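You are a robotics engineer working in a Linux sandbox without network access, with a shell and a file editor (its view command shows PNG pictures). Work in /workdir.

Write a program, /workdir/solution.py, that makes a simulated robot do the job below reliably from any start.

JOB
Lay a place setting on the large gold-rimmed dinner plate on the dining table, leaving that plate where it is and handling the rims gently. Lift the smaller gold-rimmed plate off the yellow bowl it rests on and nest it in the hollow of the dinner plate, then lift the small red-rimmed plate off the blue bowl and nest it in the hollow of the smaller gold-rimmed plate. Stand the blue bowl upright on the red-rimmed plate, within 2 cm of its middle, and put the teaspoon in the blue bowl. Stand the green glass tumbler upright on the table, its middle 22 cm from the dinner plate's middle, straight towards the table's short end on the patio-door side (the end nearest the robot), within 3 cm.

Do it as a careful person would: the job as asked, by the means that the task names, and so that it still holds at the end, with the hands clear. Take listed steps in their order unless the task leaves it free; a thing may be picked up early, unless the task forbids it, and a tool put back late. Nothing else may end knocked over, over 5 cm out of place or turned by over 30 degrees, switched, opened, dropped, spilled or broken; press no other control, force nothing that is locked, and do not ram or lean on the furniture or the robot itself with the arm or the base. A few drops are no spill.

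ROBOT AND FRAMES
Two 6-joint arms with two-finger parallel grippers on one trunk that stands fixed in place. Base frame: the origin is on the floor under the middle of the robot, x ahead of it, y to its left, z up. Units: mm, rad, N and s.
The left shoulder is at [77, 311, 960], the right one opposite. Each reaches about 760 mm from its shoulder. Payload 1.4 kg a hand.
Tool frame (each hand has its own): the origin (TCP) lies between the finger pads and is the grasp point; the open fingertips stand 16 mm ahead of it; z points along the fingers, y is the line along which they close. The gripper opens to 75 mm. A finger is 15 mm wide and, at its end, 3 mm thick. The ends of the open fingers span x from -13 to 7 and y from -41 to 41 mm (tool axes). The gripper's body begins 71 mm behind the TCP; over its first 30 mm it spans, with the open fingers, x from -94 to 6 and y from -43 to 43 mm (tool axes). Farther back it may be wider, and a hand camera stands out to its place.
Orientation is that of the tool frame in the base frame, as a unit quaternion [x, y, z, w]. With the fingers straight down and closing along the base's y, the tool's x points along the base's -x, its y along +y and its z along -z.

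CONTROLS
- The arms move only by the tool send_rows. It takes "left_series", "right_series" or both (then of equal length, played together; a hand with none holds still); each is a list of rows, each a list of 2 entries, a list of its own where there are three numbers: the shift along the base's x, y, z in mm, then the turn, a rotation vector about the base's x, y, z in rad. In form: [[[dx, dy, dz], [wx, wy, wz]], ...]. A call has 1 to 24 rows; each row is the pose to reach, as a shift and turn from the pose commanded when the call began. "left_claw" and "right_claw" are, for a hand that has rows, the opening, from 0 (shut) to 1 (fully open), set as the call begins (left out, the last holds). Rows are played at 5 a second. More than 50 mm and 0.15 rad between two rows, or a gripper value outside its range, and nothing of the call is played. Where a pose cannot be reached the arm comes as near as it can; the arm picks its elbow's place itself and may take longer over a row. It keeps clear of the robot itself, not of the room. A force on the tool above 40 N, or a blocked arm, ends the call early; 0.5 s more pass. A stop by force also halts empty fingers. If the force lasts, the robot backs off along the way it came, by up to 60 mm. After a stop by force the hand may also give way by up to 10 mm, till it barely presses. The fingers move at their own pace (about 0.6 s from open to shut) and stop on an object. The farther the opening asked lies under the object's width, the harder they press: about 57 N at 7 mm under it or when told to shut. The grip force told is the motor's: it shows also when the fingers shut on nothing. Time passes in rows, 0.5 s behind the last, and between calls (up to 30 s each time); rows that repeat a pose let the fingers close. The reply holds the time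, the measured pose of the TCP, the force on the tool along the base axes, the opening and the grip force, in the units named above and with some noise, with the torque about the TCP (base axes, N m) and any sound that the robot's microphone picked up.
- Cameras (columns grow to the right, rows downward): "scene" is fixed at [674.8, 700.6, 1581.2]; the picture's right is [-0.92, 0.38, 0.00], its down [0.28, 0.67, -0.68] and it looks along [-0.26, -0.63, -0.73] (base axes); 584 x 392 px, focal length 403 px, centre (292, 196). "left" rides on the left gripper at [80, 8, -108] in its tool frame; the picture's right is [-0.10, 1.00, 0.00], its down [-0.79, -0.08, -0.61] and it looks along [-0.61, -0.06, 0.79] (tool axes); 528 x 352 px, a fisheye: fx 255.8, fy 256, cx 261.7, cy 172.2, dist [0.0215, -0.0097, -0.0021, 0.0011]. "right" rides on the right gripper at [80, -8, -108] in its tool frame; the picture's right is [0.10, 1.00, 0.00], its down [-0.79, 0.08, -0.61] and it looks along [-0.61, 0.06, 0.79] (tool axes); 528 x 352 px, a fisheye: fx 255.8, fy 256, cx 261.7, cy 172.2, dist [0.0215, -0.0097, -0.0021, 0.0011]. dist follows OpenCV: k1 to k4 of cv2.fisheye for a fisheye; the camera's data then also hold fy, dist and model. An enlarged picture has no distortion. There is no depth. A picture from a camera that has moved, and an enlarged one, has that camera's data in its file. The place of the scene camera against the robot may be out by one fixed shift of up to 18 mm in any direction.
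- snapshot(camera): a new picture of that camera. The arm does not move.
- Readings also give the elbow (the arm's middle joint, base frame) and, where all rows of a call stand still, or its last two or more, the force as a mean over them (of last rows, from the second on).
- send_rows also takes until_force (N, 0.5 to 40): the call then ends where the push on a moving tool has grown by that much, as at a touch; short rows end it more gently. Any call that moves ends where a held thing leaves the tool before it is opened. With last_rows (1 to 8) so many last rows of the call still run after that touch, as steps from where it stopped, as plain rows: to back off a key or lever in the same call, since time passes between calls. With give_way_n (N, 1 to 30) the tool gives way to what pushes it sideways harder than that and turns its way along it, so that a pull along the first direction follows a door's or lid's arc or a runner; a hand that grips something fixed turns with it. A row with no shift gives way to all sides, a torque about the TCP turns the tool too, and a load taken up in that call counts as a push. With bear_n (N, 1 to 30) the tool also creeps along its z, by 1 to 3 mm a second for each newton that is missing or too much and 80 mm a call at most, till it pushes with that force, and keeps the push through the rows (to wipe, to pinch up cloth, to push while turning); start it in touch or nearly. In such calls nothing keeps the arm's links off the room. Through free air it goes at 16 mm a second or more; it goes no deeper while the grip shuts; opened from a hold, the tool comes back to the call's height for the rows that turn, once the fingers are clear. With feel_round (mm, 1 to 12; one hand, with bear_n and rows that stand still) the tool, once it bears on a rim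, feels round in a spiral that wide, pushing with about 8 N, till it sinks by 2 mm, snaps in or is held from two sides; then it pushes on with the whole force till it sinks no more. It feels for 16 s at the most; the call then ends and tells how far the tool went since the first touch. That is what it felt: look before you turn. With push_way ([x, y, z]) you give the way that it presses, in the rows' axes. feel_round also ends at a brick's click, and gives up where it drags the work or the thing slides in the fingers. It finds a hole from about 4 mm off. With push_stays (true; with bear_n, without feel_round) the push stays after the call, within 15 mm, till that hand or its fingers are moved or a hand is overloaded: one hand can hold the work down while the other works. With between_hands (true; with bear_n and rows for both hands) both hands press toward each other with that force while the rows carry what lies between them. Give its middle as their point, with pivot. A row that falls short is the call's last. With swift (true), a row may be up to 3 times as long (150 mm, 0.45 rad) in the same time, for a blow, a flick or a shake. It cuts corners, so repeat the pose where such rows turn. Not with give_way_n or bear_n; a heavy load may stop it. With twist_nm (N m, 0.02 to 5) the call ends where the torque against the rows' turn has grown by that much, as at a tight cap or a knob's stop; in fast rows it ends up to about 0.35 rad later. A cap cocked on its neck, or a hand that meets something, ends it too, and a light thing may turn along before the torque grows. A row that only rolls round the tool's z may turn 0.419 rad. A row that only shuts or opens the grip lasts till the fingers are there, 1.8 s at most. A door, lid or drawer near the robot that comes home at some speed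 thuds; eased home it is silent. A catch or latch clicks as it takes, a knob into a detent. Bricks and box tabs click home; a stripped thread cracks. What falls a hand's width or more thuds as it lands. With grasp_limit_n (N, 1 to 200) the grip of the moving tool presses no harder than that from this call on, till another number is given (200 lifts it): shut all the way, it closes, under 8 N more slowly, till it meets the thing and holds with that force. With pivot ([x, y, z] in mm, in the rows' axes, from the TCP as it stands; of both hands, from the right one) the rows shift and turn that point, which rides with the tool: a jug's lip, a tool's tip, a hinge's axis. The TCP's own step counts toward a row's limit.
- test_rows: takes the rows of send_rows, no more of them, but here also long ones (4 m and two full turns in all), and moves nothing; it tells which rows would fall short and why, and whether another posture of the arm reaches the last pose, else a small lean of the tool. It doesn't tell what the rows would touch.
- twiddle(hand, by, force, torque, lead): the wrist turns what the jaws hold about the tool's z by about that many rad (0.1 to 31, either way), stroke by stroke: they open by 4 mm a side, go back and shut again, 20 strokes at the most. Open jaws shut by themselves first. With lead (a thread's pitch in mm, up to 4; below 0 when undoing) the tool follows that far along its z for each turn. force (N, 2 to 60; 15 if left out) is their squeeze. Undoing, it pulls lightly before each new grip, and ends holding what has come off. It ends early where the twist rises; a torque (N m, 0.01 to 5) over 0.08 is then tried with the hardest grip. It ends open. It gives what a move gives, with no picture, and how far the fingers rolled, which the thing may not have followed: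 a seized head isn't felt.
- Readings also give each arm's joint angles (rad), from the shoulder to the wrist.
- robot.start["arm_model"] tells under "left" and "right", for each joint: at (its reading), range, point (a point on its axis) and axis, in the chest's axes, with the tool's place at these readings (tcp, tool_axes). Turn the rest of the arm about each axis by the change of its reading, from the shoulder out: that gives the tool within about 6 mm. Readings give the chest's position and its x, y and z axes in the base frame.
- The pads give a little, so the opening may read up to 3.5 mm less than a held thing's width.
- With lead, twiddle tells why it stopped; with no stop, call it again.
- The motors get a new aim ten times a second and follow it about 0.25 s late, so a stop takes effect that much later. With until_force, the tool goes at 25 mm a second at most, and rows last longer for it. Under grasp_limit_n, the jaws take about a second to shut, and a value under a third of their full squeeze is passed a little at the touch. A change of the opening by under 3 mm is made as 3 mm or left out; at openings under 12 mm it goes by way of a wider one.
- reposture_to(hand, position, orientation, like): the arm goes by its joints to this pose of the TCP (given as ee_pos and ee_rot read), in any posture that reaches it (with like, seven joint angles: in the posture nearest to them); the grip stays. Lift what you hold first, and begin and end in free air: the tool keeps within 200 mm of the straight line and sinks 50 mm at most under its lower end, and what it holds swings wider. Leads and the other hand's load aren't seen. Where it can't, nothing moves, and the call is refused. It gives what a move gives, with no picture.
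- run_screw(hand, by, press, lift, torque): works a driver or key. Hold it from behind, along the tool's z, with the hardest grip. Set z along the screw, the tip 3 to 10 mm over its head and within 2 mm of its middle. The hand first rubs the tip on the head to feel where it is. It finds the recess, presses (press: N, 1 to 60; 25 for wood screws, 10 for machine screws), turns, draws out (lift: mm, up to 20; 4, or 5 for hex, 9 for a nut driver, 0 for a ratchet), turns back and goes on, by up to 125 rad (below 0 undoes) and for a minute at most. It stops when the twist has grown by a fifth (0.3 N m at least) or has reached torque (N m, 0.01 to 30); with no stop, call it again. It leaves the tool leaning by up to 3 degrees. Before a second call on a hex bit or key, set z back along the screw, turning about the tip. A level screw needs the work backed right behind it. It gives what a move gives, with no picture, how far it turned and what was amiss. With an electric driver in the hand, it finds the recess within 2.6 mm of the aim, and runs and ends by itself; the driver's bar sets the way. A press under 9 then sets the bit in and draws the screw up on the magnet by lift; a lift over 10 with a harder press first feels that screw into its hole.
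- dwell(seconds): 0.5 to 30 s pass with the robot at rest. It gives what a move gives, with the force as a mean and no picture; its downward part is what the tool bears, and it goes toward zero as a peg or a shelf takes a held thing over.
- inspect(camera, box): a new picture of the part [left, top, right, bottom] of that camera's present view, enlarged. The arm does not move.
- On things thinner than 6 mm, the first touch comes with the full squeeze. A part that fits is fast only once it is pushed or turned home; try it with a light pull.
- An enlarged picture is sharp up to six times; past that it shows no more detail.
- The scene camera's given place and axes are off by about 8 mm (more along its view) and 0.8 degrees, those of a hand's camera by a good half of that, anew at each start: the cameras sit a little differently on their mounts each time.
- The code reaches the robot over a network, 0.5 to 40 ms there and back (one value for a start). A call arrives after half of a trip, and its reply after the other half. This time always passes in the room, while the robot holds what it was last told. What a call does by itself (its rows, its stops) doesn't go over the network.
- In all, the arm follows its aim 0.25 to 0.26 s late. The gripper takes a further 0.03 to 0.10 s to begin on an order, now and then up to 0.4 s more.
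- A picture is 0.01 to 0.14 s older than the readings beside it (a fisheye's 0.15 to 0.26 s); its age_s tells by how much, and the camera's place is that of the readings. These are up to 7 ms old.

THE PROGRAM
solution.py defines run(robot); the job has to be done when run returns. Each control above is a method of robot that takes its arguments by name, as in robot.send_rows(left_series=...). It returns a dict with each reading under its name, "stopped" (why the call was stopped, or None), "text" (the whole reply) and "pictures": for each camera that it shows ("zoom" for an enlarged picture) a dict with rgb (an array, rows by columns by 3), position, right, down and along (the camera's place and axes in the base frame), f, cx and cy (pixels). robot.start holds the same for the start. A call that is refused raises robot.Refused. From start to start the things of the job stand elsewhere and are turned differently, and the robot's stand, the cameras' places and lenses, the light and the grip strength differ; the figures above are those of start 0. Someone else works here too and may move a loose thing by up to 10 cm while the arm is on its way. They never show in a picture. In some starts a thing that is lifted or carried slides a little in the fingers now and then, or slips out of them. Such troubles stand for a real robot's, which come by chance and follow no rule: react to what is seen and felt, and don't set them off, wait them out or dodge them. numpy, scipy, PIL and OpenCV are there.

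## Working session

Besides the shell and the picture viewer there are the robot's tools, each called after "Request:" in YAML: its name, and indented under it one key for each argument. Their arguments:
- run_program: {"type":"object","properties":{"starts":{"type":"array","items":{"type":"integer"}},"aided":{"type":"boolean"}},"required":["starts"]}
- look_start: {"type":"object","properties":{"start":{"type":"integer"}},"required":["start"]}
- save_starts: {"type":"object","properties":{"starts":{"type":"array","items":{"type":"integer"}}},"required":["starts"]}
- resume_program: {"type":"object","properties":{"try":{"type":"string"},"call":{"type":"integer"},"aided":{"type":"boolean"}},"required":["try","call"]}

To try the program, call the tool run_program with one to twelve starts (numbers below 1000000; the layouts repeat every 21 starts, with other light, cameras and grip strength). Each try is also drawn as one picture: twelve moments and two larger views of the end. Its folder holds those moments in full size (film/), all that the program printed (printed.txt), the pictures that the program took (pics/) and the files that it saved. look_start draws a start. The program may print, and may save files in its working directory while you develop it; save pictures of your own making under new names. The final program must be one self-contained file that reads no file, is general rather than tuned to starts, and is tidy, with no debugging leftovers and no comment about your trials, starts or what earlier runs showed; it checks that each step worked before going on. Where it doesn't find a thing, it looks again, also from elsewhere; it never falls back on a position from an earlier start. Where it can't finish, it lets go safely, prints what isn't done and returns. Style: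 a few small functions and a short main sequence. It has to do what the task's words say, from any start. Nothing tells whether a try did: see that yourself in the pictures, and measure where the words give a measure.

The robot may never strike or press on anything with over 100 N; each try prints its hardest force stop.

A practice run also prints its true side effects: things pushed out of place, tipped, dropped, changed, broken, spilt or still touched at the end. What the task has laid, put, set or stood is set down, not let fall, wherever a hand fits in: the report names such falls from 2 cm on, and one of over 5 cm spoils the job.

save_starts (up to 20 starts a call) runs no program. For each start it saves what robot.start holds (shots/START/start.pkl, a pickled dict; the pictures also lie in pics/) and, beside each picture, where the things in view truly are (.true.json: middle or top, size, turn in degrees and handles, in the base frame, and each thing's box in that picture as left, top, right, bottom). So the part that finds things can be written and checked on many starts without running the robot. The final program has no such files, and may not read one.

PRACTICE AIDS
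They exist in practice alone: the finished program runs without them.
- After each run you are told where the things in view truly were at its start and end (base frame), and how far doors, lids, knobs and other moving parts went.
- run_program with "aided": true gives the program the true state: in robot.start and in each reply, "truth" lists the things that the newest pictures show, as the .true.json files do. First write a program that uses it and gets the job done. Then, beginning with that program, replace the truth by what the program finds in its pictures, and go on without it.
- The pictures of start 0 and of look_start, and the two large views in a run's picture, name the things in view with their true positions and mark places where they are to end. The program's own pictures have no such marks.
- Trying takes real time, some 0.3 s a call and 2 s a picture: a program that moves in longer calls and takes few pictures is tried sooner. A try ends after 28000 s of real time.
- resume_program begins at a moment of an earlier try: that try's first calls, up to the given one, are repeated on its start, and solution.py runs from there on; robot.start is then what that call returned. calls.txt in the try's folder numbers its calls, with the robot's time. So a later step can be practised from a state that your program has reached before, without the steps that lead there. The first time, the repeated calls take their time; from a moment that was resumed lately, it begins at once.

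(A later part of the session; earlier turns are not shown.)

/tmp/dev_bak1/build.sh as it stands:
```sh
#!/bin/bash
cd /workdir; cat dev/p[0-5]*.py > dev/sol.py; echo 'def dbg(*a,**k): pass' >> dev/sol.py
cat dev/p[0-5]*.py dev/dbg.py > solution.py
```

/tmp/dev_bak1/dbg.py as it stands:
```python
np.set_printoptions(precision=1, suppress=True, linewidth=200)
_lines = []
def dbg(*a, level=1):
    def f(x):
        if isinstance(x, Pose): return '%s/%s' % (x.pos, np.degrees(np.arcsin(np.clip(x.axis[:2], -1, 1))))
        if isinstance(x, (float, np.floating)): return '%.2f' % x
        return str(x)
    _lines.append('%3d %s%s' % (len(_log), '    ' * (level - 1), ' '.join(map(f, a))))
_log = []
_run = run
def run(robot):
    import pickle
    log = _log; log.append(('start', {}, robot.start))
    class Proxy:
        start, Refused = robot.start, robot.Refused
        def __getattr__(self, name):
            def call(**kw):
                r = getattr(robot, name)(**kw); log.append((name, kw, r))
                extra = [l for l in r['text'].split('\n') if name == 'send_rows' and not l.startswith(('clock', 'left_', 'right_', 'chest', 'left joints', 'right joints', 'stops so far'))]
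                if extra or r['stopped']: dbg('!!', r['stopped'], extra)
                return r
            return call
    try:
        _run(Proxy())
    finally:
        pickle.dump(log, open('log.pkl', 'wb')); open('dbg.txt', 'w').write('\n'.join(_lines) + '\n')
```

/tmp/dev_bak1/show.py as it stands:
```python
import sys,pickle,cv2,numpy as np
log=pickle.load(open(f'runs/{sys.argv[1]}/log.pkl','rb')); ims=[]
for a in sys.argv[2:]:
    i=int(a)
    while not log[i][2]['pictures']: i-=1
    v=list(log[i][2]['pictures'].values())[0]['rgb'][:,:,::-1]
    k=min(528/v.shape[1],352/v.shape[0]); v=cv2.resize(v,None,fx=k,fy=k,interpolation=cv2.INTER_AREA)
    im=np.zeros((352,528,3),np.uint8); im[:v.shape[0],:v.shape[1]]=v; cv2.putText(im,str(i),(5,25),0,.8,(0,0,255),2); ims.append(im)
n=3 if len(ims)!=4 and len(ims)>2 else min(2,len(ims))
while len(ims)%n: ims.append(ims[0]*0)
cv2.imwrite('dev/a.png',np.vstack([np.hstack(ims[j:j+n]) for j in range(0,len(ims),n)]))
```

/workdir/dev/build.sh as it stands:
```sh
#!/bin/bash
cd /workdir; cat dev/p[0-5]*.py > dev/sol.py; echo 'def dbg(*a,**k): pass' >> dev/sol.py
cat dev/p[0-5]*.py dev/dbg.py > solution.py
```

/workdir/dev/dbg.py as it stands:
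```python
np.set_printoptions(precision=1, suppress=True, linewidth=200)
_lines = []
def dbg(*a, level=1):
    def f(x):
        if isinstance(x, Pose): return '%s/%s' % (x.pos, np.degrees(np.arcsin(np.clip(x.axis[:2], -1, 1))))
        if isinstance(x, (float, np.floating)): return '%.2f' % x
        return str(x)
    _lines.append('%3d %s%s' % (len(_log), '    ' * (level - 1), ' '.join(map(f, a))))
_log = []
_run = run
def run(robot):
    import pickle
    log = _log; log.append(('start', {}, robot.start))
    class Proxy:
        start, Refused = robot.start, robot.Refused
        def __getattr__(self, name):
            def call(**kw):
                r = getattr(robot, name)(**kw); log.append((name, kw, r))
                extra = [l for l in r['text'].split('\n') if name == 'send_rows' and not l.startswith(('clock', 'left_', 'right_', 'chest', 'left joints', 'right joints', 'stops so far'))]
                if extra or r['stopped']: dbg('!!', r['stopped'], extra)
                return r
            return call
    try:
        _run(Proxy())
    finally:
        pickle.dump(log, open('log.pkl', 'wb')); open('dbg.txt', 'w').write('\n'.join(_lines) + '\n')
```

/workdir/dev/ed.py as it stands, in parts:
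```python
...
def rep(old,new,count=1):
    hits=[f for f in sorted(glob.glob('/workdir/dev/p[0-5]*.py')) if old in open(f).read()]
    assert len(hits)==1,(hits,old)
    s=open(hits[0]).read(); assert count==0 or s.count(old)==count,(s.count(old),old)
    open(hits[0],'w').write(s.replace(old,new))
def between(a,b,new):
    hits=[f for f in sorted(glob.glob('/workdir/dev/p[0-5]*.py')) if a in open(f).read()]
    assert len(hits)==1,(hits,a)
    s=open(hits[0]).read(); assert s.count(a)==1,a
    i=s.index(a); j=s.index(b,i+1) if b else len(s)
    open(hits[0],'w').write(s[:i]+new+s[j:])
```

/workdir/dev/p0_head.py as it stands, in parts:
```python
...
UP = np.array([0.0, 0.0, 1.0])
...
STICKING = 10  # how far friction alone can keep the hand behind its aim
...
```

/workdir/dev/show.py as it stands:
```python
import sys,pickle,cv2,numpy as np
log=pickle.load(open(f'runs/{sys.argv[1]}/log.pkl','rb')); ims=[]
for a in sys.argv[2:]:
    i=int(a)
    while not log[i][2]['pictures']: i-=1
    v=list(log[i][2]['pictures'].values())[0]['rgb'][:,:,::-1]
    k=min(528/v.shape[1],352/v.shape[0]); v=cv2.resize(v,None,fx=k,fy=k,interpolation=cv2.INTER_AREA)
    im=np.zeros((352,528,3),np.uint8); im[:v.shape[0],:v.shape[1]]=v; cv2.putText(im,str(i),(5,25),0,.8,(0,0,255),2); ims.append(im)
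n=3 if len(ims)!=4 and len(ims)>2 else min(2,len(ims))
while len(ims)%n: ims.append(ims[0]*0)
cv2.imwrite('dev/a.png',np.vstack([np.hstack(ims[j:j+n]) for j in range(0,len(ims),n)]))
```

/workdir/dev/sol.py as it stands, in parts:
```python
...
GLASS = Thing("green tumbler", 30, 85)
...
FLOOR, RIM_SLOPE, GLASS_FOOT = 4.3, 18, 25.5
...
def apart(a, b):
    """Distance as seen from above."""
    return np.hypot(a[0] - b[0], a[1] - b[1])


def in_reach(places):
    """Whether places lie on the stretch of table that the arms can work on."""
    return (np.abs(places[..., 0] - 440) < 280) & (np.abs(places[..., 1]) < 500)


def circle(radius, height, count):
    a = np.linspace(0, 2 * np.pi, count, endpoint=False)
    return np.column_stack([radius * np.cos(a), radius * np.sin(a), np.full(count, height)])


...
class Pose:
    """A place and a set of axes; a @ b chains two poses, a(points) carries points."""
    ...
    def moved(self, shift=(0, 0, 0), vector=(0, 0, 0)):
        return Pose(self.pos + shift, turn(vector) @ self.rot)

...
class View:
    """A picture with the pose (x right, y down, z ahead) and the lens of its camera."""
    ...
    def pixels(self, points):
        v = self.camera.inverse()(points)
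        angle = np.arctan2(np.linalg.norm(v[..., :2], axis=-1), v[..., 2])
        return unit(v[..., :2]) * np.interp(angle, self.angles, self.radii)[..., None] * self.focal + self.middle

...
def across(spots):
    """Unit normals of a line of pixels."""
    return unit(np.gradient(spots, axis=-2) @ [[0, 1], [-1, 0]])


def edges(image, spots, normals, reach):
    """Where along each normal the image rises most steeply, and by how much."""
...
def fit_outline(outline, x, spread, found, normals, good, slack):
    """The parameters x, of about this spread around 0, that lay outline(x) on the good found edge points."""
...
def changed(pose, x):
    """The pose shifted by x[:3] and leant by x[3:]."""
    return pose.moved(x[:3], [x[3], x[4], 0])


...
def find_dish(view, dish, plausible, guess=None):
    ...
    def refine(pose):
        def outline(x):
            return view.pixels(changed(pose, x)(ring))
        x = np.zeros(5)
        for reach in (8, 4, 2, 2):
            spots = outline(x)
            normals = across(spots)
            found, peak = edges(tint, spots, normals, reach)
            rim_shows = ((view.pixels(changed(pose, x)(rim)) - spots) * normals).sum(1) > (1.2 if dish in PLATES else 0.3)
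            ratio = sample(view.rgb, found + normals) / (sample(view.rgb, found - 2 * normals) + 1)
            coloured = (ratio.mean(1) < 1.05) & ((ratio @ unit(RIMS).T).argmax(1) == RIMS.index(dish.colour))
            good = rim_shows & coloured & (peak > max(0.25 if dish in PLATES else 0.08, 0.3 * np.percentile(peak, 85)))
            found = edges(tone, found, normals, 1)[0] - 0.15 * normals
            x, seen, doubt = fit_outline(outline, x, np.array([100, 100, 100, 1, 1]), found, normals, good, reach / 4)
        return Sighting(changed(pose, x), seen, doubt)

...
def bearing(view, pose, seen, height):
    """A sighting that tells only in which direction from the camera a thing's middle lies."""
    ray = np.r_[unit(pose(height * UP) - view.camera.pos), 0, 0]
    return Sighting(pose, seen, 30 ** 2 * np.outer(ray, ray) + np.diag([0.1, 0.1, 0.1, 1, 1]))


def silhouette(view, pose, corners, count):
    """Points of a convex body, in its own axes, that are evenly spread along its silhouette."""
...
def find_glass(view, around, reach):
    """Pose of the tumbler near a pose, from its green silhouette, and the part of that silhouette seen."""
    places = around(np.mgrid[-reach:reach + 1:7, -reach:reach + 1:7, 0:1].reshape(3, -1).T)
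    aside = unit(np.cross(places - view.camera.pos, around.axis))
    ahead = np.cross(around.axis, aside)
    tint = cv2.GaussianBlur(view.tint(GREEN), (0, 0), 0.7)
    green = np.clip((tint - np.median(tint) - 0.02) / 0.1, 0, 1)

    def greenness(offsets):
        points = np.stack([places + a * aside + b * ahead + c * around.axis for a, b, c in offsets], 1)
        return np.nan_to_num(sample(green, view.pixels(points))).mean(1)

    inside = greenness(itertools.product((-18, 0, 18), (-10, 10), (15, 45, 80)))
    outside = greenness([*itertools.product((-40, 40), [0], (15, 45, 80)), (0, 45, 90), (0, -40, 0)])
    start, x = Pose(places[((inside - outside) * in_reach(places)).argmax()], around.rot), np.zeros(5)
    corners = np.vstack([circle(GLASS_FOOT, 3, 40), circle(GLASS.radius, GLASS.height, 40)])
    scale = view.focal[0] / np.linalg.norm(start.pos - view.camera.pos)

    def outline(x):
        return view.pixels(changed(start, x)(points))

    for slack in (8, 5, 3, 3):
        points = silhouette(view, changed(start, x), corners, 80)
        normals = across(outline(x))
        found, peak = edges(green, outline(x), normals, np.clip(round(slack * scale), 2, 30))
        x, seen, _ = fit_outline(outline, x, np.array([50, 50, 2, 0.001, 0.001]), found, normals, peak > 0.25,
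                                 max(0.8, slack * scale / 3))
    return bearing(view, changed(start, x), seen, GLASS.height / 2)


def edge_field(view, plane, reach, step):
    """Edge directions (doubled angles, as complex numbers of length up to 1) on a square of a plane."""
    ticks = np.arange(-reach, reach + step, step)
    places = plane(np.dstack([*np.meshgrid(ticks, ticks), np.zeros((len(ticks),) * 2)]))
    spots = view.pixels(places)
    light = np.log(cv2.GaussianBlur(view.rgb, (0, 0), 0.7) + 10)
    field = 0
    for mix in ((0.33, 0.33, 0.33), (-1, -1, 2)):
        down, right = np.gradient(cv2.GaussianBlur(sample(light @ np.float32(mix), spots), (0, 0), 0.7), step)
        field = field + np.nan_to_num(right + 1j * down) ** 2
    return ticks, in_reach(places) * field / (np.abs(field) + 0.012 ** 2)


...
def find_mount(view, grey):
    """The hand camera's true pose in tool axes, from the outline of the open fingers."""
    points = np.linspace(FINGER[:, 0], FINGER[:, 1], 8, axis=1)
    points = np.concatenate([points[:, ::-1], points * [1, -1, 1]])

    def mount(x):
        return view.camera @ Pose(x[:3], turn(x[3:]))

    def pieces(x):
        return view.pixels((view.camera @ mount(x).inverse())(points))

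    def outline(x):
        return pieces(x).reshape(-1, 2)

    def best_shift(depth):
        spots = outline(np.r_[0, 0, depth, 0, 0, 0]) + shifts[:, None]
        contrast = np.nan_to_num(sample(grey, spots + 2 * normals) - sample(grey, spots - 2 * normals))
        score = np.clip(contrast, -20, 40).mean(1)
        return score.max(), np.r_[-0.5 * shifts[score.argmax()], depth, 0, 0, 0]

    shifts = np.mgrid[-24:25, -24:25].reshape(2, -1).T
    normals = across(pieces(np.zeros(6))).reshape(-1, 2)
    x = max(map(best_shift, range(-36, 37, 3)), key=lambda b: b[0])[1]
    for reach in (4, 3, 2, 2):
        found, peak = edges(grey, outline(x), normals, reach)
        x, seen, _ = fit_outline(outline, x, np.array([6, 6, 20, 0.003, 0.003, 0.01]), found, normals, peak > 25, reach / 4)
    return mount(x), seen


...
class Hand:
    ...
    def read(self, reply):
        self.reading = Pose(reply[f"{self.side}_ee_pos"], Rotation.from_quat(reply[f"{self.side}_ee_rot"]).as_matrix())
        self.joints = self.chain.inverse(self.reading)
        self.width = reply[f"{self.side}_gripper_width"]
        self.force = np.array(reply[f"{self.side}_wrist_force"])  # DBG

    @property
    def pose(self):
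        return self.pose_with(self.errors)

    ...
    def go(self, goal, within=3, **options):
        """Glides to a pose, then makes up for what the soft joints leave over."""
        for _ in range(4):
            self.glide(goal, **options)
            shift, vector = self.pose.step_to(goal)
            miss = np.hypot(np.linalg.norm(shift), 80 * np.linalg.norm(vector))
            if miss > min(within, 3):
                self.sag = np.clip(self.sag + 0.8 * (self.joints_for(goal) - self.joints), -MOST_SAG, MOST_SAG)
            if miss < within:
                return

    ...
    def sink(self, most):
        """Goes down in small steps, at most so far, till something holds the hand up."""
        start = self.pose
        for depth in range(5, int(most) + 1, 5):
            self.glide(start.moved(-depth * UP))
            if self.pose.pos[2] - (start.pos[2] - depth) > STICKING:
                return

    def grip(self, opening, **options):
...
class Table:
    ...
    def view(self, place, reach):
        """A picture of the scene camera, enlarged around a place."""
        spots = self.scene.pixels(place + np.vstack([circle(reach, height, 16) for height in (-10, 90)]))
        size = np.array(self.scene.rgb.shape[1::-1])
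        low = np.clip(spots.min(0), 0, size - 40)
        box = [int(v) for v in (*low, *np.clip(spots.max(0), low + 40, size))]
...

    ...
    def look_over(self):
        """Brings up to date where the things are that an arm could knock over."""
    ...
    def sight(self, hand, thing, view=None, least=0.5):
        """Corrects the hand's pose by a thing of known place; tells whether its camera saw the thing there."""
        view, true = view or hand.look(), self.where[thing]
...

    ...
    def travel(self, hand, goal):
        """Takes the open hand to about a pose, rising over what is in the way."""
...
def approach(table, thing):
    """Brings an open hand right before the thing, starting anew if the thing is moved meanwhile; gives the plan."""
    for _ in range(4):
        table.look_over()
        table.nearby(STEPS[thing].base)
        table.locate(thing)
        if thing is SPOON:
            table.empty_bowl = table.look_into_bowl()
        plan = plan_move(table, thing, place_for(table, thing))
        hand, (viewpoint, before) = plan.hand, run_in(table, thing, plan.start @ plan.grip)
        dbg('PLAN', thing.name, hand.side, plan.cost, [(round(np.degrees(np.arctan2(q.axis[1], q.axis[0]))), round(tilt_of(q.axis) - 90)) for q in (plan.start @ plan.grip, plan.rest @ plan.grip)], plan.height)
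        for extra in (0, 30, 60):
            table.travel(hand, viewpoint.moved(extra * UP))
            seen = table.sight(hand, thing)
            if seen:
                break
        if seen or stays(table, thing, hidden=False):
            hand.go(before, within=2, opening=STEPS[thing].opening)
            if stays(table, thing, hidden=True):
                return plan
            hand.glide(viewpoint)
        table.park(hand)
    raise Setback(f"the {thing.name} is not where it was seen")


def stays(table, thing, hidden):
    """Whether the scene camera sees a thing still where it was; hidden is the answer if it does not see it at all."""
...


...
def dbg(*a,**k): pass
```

View /workdir/dev/a.png

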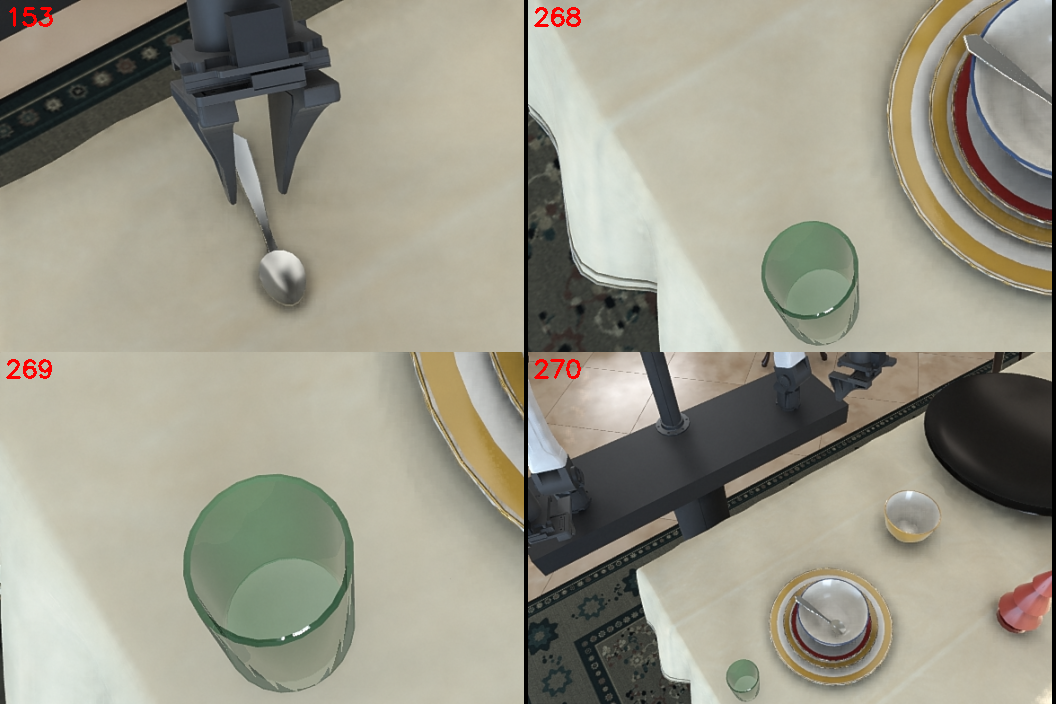

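```bash
cd /workdir; cat dev/sinks.py; python3 dev/sinks.py 020 019 | head -70; python3 dev/show.py 020_start102 157 164 166 168 184 191
```

```text
import sys,glob,re
for run in sorted(sum((glob.glob('runs/'+a+'*') for a in sys.argv[1:]),[])):
    L=open(run+'/dbg.txt').read().split('\n'); seq=[]; o=[]
    for l in L:
        m=re.match(r'\s*\d+\s+go \[\s*(\S+)\s+(\S+)\s+([-\d.]+)',l)
        if m: seq.append(round(-float(m[3]))); continue
        m=re.match(r'\s*\d+ (at|touch|shut|lift) (spoon|tumbler) (\[(.*?)\] )?tip \[(.*?)\] pitch (\S+) w (\S+)',l)
        if m:
            if (m[1],m[2]) in (('at','spoon'),('touch','spoon'),('touch','tumbler')): o.append(f"| {m[1]} {m[2][0]} {','.join(map(str,seq[-8:]))}"+(f" z{m[5].split()[2]} p{float(m[6]):.0f}" if m[1]=='at' else f" z{m[4].split()[2]}" if m[4] else ''))
            elif m[2]=='spoon': o.append('w%.1f'%float(m[7]))
        seq=[]
    print(run[5:].replace('start',''),*o)
019_104 | at s 3,2,2,3,4,9,14,5 z785.1 p49 w8.4 w8.4 | touch s 0,3 z830 | touch t -2,-3,-1,4,8,13 z813
019_84 | at s -1,-2,1,5,10,14,6 z771.7 p60 w7.5 w7.5 | touch s -1,3 z836 | touch t 0,1,6,5,3,4,9,13 z813
019_88 | at s 2,0,0,5,9,14,5 z774.5 p80 w7.7 w7.7 | touch s 1,0 z833 | touch t -1,0,0,-2,0,3,8,12 z813
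019_90 | at s -1,-1,1,6,11,5 z768.7 p90 w7.5 w7.5 | touch s -2,-2 z827 | touch t 0,-1,0,-1,1,6,10 z813
019_92 | at s 0,1,0,5,10,15,5 z769.9 p80 w7.0 w7.0 | touch s 3,0,1 z834 | touch t 3,6,5,5,4,4,8,13 z813
019_93 | at s -2,1,0,0,5,10,5 z771.3 p80 w7.3 | at s 0,1,0,-1,4,9,13,6 z770.4 p80 w6.9 w6.9 | touch s 0,5 z839 | touch t -3,2,0,2,6,2,7,11 z813
020_100 | at s -1,0,0,2,7,11,6 z771.8 p79 w7.6 w7.6 | touch s 2,3 | touch t -2,0,0,-1,0,2,7,11
020_101 | at s 2,-2,-1,0,2,7,11,6 z772.3 p70 w8.1 w8.1 | touch s -4,2,-5,-2,1 | touch t 0,0,0,-1,4,9,14
020_102 | at s -1,-1,-2,-1,2,6,10,6 z759.8 p79 w7.6 w7.6 | touch s -2,2 | touch t -1,-1,-1,-1,4,9,13
020_103 | at s 0,0,2,6,11,5 z771.5 p80 w7.7 w7.7 | touch s 1,2 | touch t 0,0,1,0,0,4,9,14
020_105 | at s 0,-2,0,4,9,14,6 z773.2 p49 w7.9 w7.9 | touch s -2,-2,-2,2 | touch t 0,0,-1,0,1,4,9,13
020_106 | at s 1,0,-1,1,6,11,5 z773.7 p59 w8.0 w8.0 | touch s 1,2 | touch t 0,1,1,1,0,4,9,14
020_107 | at s 0,0,1,6,11,5 z771.3 p80 w7.0 w7.0 | touch s 1,3 | touch t 2,-1,4,5,6,6,11
020_95 | at s 0,0,0,4,9,13,6 z768.6 p78 w7.6 w7.6 | touch s 1,2 | touch t -2,-2,-1,-1,1,6,10,15
020_96 | at s 0,1,3,8,13,5 z773.1 p80 w7.6 w7.6 | touch s 0,2 | touch t 0,0,-1,3,8,11
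020_97 | at s 0,0,1,6,10,6 z773. p57 w7.7 w7.7 | touch s -2,0,-4,3,0 | touch t 2,-1,-1,0,0,1,6,11
020_98 | at s 0,-1,3,8,12,5 z772.7 p80 w7.4 w7.4 | touch s -5,9,-1,-1 | touch t 0,-2,-3,0,1,6,11
020_99 | at s 0,-1,0,5,9,14,6 z770.7 p70 w7.9 w7.9 | touch s 0,-1 | touch t 0,-1,0,-1,-1,3,8,12
```

View /workdir/dev/a.png

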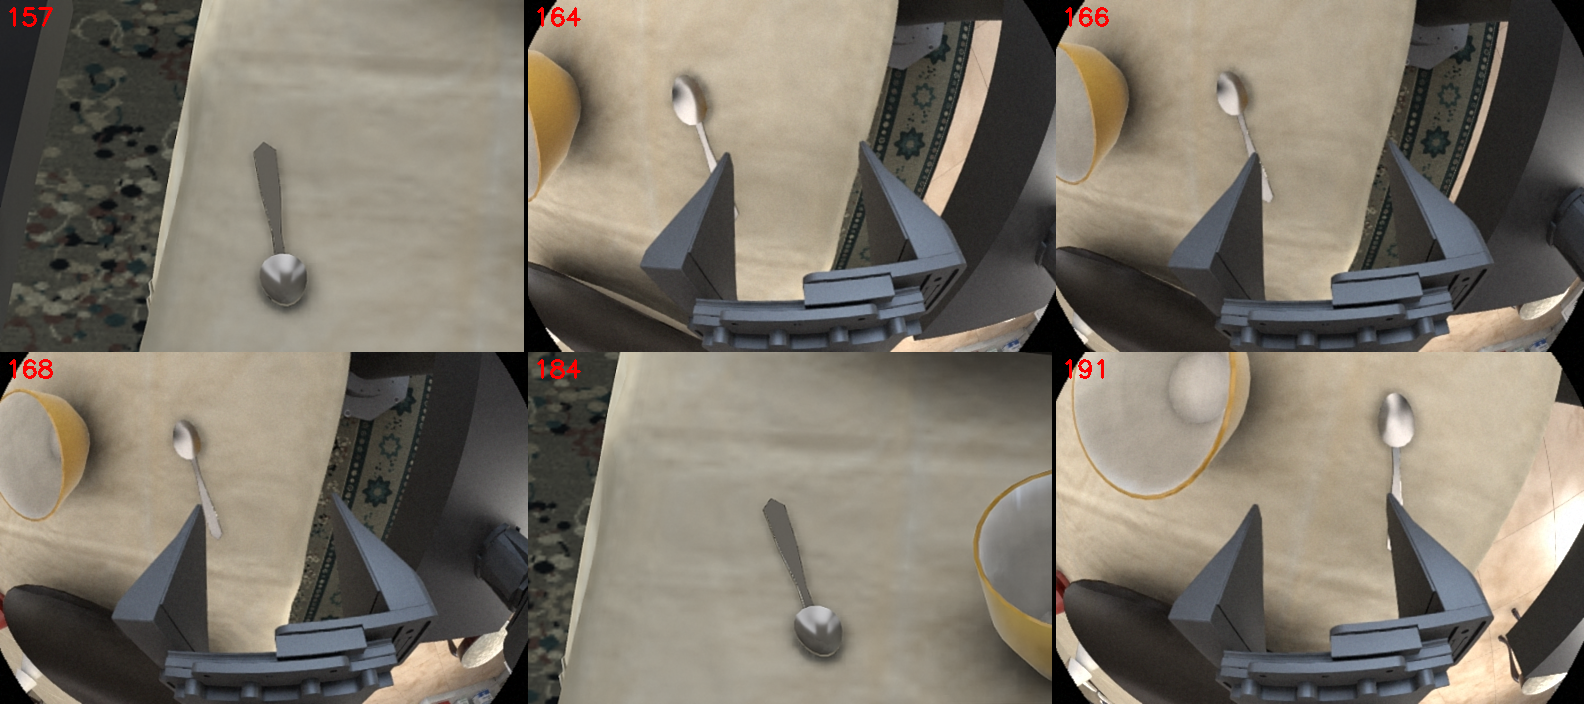

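```bash
cd /workdir; cat > dev/sinks2.py <<'E'
import sys,glob,re
for run in sorted(sum((glob.glob('runs/'+a+'*') for a in sys.argv[1:]),[])):
    L=open(run+'/dbg.txt').read().split('\n'); seq=[]; o=[]
    for l in L:
        m=re.match(r'\s*\d+\s+go \[(.*?)\] \[(.*?)\] \[(.*?)\]',l)
        if m: seq.append('%d/%d'%(round(-float(m[1].split()[2])),round(float(m[3].split()[2])))); continue
        m=re.match(r'\s*\d+ (at|touch|shut|lift) (spoon|tumbler) ',l)
        if m and (m[1],m[2]) in (('at','spoon'),('touch','tumbler')): o.append(f"| {m[2][0]} {' '.join(seq[-8:])}")
        seq=[]
    print(run[5:].replace('start',''),*o)
E
python3 dev/sinks2.py 018 019 020
```

```text
018_80 | s -1/2 -2/3 1/6 6/13 11/19 6/12 | t 0/0 0/0 0/0 1/0 6/4 10/6
018_84 | s 1/2 -3/-2 -1/-2 3/3 3/3 8/8 13/11 5/7 | t 2/0 -3/0 2/-2 0/0 2/-1 6/2 10/4 14/4
018_85 | s -1/1 -1/2 2/5 7/11 12/15 5/4 | t 0/-1 0/0 0/1 -1/1 1/1 6/4 11/6
018_86 | s 0/1 -1/1 0/-1 1/3 3/4 8/9 12/13 5/6 | t -2/0 0/0 0/1 1/-1 5/3 10/4 14/6
018_87 | s -2/1 1/-1 1/2 2/4 6/12 11/19 5/10 | t 1/1 0/1 -1/1 -1/1 0/0 4/5 9/6 14/9
018_88 | s 2/2 -2/0 0/3 1/4 6/8 11/12 5/7 | t -1/1 -1/0 -1/1 -1/1 0/1 4/3 9/4 14/7
018_89 | s 0/0 0/4 4/6 8/8 13/12 5/8 | t 0/0 2/0 3/1 2/0 3/2 3/2 7/4 12/6
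018_90
018_91 | s -2/1 0/-2 1/-2 0/0 1/2 5/5 10/10 5/1 | t -2/-2 -2/-2 -1/-1 -1/-1 -2/-1 3/0 8/3 11/6
018_92
018_93 | s -1/2 0/2 2/5 6/10 11/16 5/10 | t 0/-2 0/1 0/0 3/0 -1/0 1/2 6/4 11/6
018_94 | s 0/2 1/3 6/6 10/8 5/5 | t -1/1 -1/2 -3/-1 -1/0 0/1 4/2 10/5 14/7
019_104 | s 3/1 2/1 2/2 3/3 4/5 9/5 14/7 5/2 | t -2/-1 -3/-1 -1/0 4/3 8/5 13/5
019_84 | s -1/0 -2/3 1/4 5/10 10/16 14/22 6/6 | t 0/-2 1/-1 6/0 5/1 3/0 4/3 9/4 13/6
019_88 | s 2/1 0/2 0/2 5/4 9/7 14/9 5/5 | t -1/0 0/0 0/2 -2/0 0/1 3/4 8/4 12/8
019_90 | s -1/0 -1/2 1/5 6/12 11/15 5/8 | t 0/1 -1/1 0/1 -1/0 1/0 6/4 10/8
019_92 | s 0/1 1/2 0/2 5/7 10/8 15/13 5/7 | t 3/-1 6/1 5/1 5/0 4/0 4/0 8/2 13/3
019_93 | s -2/1 1/-3 0/2 0/3 5/8 10/14 5/10 | s 0/1 1/-1 0/1 -1/1 4/6 9/15 13/22 6/10 | t -3/-1 2/-2 0/-1 2/0 6/0 2/-2 7/1 11/4
020_100 | s -1/3 0/-1 0/2 2/5 7/11 11/18 6/10 | t -2/1 0/0 0/1 -1/0 0/1 2/1 7/5 11/4
020_101 | s 2/1 -2/0 -1/-1 0/2 2/5 7/12 11/20 6/11 | t 0/1 0/0 0/1 -1/0 4/3 9/6 14/8
020_102 | s -1/2 -1/1 -2/2 -1/1 2/6 6/10 10/14 6/8 | t -1/1 -1/1 -1/0 -1/1 4/3 9/6 13/8
020_103 | s 0/1 0/1 2/5 6/8 11/11 5/6 | t 0/0 0/-1 1/1 0/1 0/0 4/1 9/5 14/8
020_105 | s 0/2 -2/3 0/7 4/12 9/20 14/28 6/7 | t 0/-2 0/1 -1/0 0/0 1/1 4/2 9/4 13/5
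020_106 | s 1/1 0/0 -1/2 1/4 6/9 11/16 5/9 | t 0/1 1/-1 1/-1 1/0 0/1 4/2 9/4 14/7
020_107 | s 0/2 0/3 1/4 6/6 11/10 5/6 | t 2/0 -1/-2 4/0 5/1 6/0 6/2 11/1
020_95 | s 0/2 0/2 0/3 4/9 9/15 13/22 6/11 | t -2/0 -2/-1 -1/0 -1/1 1/4 6/4 10/8 15/10
020_96 | s 0/1 1/1 3/5 8/9 13/13 5/4 | t 0/0 0/3 -1/1 3/4 8/4 11/7
020_97 | s 0/2 0/2 1/5 6/9 10/18 6/6 | t 2/0 -1/-1 -1/1 0/0 0/0 1/1 6/5 11/6
020_98 | s 0/2 -1/2 3/4 8/8 12/12 5/5 | t 0/0 -2/1 -3/-2 0/0 1/1 6/4 11/5
020_99 | s 0/1 -1/2 0/5 5/10 9/18 14/25 6/13 | t 0/0 -1/0 0/0 -1/0 -1/0 3/4 8/5 12/6
```

```bash
cd /workdir; cat dev/replay.py dev/ed.py; nproc; free -g | head -2; ls runs/*/finds.pkl | wc -l; du -sh runs; df -h . | tail -1
```

```text
# replay a logged run through its own solution.py, recording every find() call
import sys,pickle,glob,os,types,io,contextlib,numpy as np
from multiprocessing import Pool
def one(run):
    out=run+'/finds.pkl'
    if os.path.exists(out): return run,'have'
    log=pickle.load(open(run+'/log.pkl','rb'))
    m=types.ModuleType('m'); exec(compile(open(run+'/solution.py').read(),'s','exec'),m.__dict__)
    class R:
        start=log[0][2]; i=0
        class Refused(Exception): pass
        def __getattr__(s,name):
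            def call(**kw):
                R.i+=1
                assert log[R.i][0]==name,(R.i,name,log[R.i][0])
                return log[R.i][2]
            return call
    rec=[];tab=[]
    f0,i0=m.find,m.Table.__init__
    def init(s,r): i0(s,r); tab.append(s)
    m.Table.__init__=init
    P=lambda p:(p.pos,p.rot)
    def find(view,thing,around,reach,doubt,*a):
        r=f0(view,thing,around,reach,doubt,*a)
        j=R.i
        while not any(p['rgb'].shape==view.rgb.shape and np.array_equal(p['rgb'],view.rgb) for p in log[j][2]['pictures'].values()): j-=1
        rec.append(dict(i=j,thing=thing.name,cam=P(view.camera),around=P(around),reach=reach,doubt=doubt,found=r and (P(r.pose),r.seen),where={t.name:P(p) for t,p in tab[0].where.items()}))
        return r
    m.find=find
    try:
        with contextlib.redirect_stdout(io.StringIO()): m._run(R())
        st='ok'
    except (AssertionError,IndexError) as e: st=repr(e)
    pickle.dump(rec,open(out,'wb')); return run,st,R.i,len(log)
if __name__=='__main__':
    with Pool(os.cpu_count()) as p:
        for r in p.imap(one,sorted(sum((glob.glob('runs/'+a+'*') for a in sys.argv[1:]),[]))): print(*r,end='; ')
import glob
def rep(old,new,count=1):
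    hits=[f for f in sorted(glob.glob('/workdir/dev/p[0-5]*.py')) if old in open(f).read()]
    assert len(hits)==1,(hits,old)
    s=open(hits[0]).read(); assert count==0 or s.count(old)==count,(s.count(old),old)
    open(hits[0],'w').write(s.replace(old,new))
def between(a,b,new):
    hits=[f for f in sorted(glob.glob('/workdir/dev/p[0-5]*.py')) if a in open(f).read()]
    assert len(hits)==1,(hits,a)
    s=open(hits[0]).read(); assert s.count(a)==1,a
    i=s.index(a); j=s.index(b,i+1) if b else len(s)
    open(hits[0],'w').write(s[:i]+new+s[j:])
2
               total        used        free      shared  buff/cache   available
Mem:               3           0           3           0           0           3
40
13G	runs
/dev/vda        252G   14G   68G  17% /
```

```bash
cd /workdir; (timeout 560 python3 dev/replay.py 020 ) 2>&1 | tail -3; ls runs/*/finds.pkl | cut -d/ -f2 | cut -c1-3 | sort | uniq -c
```

```text
runs/020_start100 ok 210 211; runs/020_start101 ok 214 215; runs/020_start102 ok 261 262; runs/020_start103 ok 203 204; runs/020_start105 ok 299 300; runs/020_start106 AssertionError((152, 'send_rows', 'inspect')) 152 214; runs/020_start107 ok 205 206; runs/020_start95 ok 210 211; runs/020_start96 ok 209 210; runs/020_start97 ok 326 327; runs/020_start98 ok 231 232; runs/020_start99 ok 206 207;      10 014
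     12 016
     12 018
      6 019
     12 020
```

```bash
cd /workdir/dev; cat > g1.py <<'E'
import pickle,glob,numpy as np
out=[]
for f in sorted(glob.glob('../runs/*/finds.pkl')):
    run=f[:-10]; recs=[r for r in pickle.load(open(f,'rb')) if r['thing']=='green tumbler']
    log=pickle.load(open(run+'/log.pkl','rb')); last=None; n=0
    for r in recs:
        pic=list(log[r['i']][2]['pictures'].values())[0]
        key=(tuple(np.round(r['around'][0]/30)),r['reach'],tuple(np.round(r['cam'][0]/10)),r['found'] and round(r['found'][1]*5))
        if key==last: continue
        last=key; r['pic']=pic; r['run']=run[8:]; out.append(r)
print(len(out)); pickle.dump(out,open('glass.pkl','wb'))
E
python3 g1.py; ls -la glass.pkl
```

```text
407
-rw-r--r-- 1 agent agent 272993046 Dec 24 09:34 glass.pkl
```

```bash
cd /workdir/dev; cp sol.py sol_old.py; python3 - <<'E'
from ed import *
between('''    inside = greenness(itertools.product((-18''','''def edge_field''','''    def guess(heights):
        inside = greenness(itertools.product((-18, 0, 18), (-10, 10), heights))
        outside = greenness([*itertools.product((-40, 40), [0], heights), (0, 45, 90), (0, -40, heights[0] - 15)])
        return Pose(places[((inside - outside) * in_reach(places)).argmax()], around.rot)

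    def refine(pose):
        def outline(x):
            return view.pixels(changed(pose, x)(points))
        x, scale = np.zeros(5), view.focal[0] / np.linalg.norm(pose.pos - view.camera.pos)
        for slack in scale * np.array([8, 5, 3, 3]):
            points = silhouette(view, changed(pose, x), corners, 80)
            normals = across(outline(x))
            found, peak = edges(green, outline(x), normals, np.clip(round(slack), 2, 30))
            x, seen, _ = fit_outline(outline, x, [50, 50, 2, 0.001, 0.001], found, normals, peak > 0.25, max(0.8, slack / 3))
        return bearing(view, changed(pose, x), seen, GLASS.height / 2)

    corners = np.vstack([circle(GLASS_FOOT, 3, 40), circle(GLASS.radius, GLASS.height, 40)])
    by_body, by_mouth = guess([15, 45, 80]), guess([85])  # from steeply above only the mouth looks green
    return max(map(refine, (by_body, by_mouth)), key=lambda fit: fit.seen)


''')
rep('np.array([100, 100, 100, 1, 1])','[100, 100, 100, 1, 1]')
rep('np.array([6, 6, 20, 0.003, 0.003, 0.01])','[6, 6, 20, 0.003, 0.003, 0.01]')
E
bash build.sh; cat > g2.py <<'E'
import pickle,numpy as np,sol,sol_old
np.set_printoptions(precision=1,suppress=True)
for r in pickle.load(open('glass.pkl','rb')):
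    o=[]
    for m in (sol_old,sol):
        o.append(m.find_glass(m.View(r['pic'],m.Pose(*r['cam'])),m.Pose(*r['around']),r['reach']))
    d=sol.apart(o[0].pose.pos,o[1].pose.pos)
    if (d>2 or abs(o[0].seen-o[1].seen)>.1) and max(o[0].seen,o[1].seen)>.25: print(r['run'],r['i'],int(r['reach']),r['around'][0],o[0].pose.pos,'%.2f'%o[0].seen,o[1].pose.pos,'%.2f'%o[1].seen)
E
python3 g2.py
```

```text
014_start45 211 25 [ 234.1 -244.9  764.7] [ 238.8 -251.7  764.3] 0.25 [ 236.3 -250.3  764.6] 0.26
014_start45 213 25 [ 233.5 -243.9  763.8] [ 245.8 -255.4  763.8] 0.26 [ 233.1 -244.4  763.5] 0.69
016_start65 42 25 [ 568.2 -460.4  771.3] [ 567.8 -459.3  770.7] 0.33 [ 592.4 -441.1  770.3] 0.35
016_start65 43 180 [ 330. -350.  770.] [ 351.1 -457.   769.8] 0.33 [ 392.  -442.3  770.3] 0.38
016_start77 33 25 [224.3 -56.4 768. ] [246.3 -49.3 767.8] 0.35 [223.3 -57.4 767.1] 0.96
016_start77 126 25 [222.  -57.9 766. ] [219.2 -59.4 763.2] 0.66 [221.7 -58.1 765.7] 0.93
016_start77 162 25 [219.2 -59.4 763.2] [231.8 -54.8 761.5] 0.34 [219.5 -59.  763.9] 0.93
018_start88 225 67 [ 302.  -115.4  771.9] [ 303.5 -111.2  767.6] 0.47 [ 300.7 -114.1  770.4] 0.74
020_start100 201 25 [ 498.8 -190.   770. ] [ 473.7 -185.3  770.3] 0.28 [ 498.4 -187.2  769.7] 0.93
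020_start100 202 130 [ 498.8 -190.   770. ] [ 475.6 -178.9  770.3] 0.35 [ 498.1 -187.2  769.3] 0.90
020_start103 37 25 [ 343.8 -161.9  770. ] [ 339.5 -161.6  769.2] 0.60 [ 345.7 -161.5  770.7] 0.85
020_start105 267 25 [ 626.4 -199.4  770. ] [ 617.2 -186.7  770.3] 0.29 [ 633.1 -194.2  769.7] 0.95
020_start105 268 130 [ 626.4 -199.4  770. ] [ 617.5 -186.7  770.3] 0.31 [ 633.  -194.2  769.6] 0.94
020_start105 269 25 [ 617.5 -186.7  770.3] [ 617.2 -186.5  770.6] 0.29 [ 633.1 -194.2  769.9] 0.96
020_start105 271 25 [ 633.  -194.2  770.2] [ 617.2 -187.5  770.4] 0.30 [ 633.2 -194.2  770. ] 0.97
020_start105 272 180 [ 580. -120.  770.] [ 617.5 -186.4  770.3] 0.35 [ 633.1 -194.2  770. ] 0.96
020_start105 273 25 [ 617.5 -186.4  770.3] [ 617.2 -187.8  770.5] 0.25 [ 633.2 -194.2  770. ] 0.97
020_start105 277 180 [ 580. -350.  770.] [ 617.2 -185.9  770.1] 0.36 [ 632.4 -194.   767.9] 0.85
020_start105 278 25 [ 617.2 -185.9  770.1] [ 617.3 -187.5  770.4] 0.29 [ 633.2 -194.2  769.9] 0.97
020_start97 297 65 [329.2 -68.2 771.2] [334.3 -63.7 768.9] 0.61 [327.9 -65.6 773.3] 0.74
```

```bash
cd /workdir/dev; python3 - <<'E'
from ed import *
rep('''    for _ in range(4):
        table.look_over()''','''    heights = itertools.cycle((0, 30, 60))
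    for _ in range(5):
        table.look_over()''')
rep('''        for extra in (0, 30, 60):
            table.travel(hand, viewpoint.moved(extra * UP))
            seen = table.sight(hand, thing)
            if seen:
                break
        if seen or stays(table, thing, hidden=False):
''','''        for height in itertools.islice(heights, 3):
            table.travel(hand, viewpoint.moved(height * UP))
            seen = table.sight(hand, thing)
            there = seen or stays(table, thing, hidden=False)
            if seen or not there:
                break
        if there:
''')
rep('''        self.force = np.array(reply[f"{self.side}_wrist_force"])  # DBG
''','''        self.force = np.array(reply[f"{self.side}_wrist_force"])
''')
rep('''            if self.pose.pos[2] - (start.pos[2] - depth) > STICKING:
                return
''','''            lag = self.pose.pos[2] - (start.pos[2] - depth)
            if lag > STICKING or (lag > 3 and self.force[2] > 10):
                return
''')
E
bash build.sh
```

```text
(no output)
```

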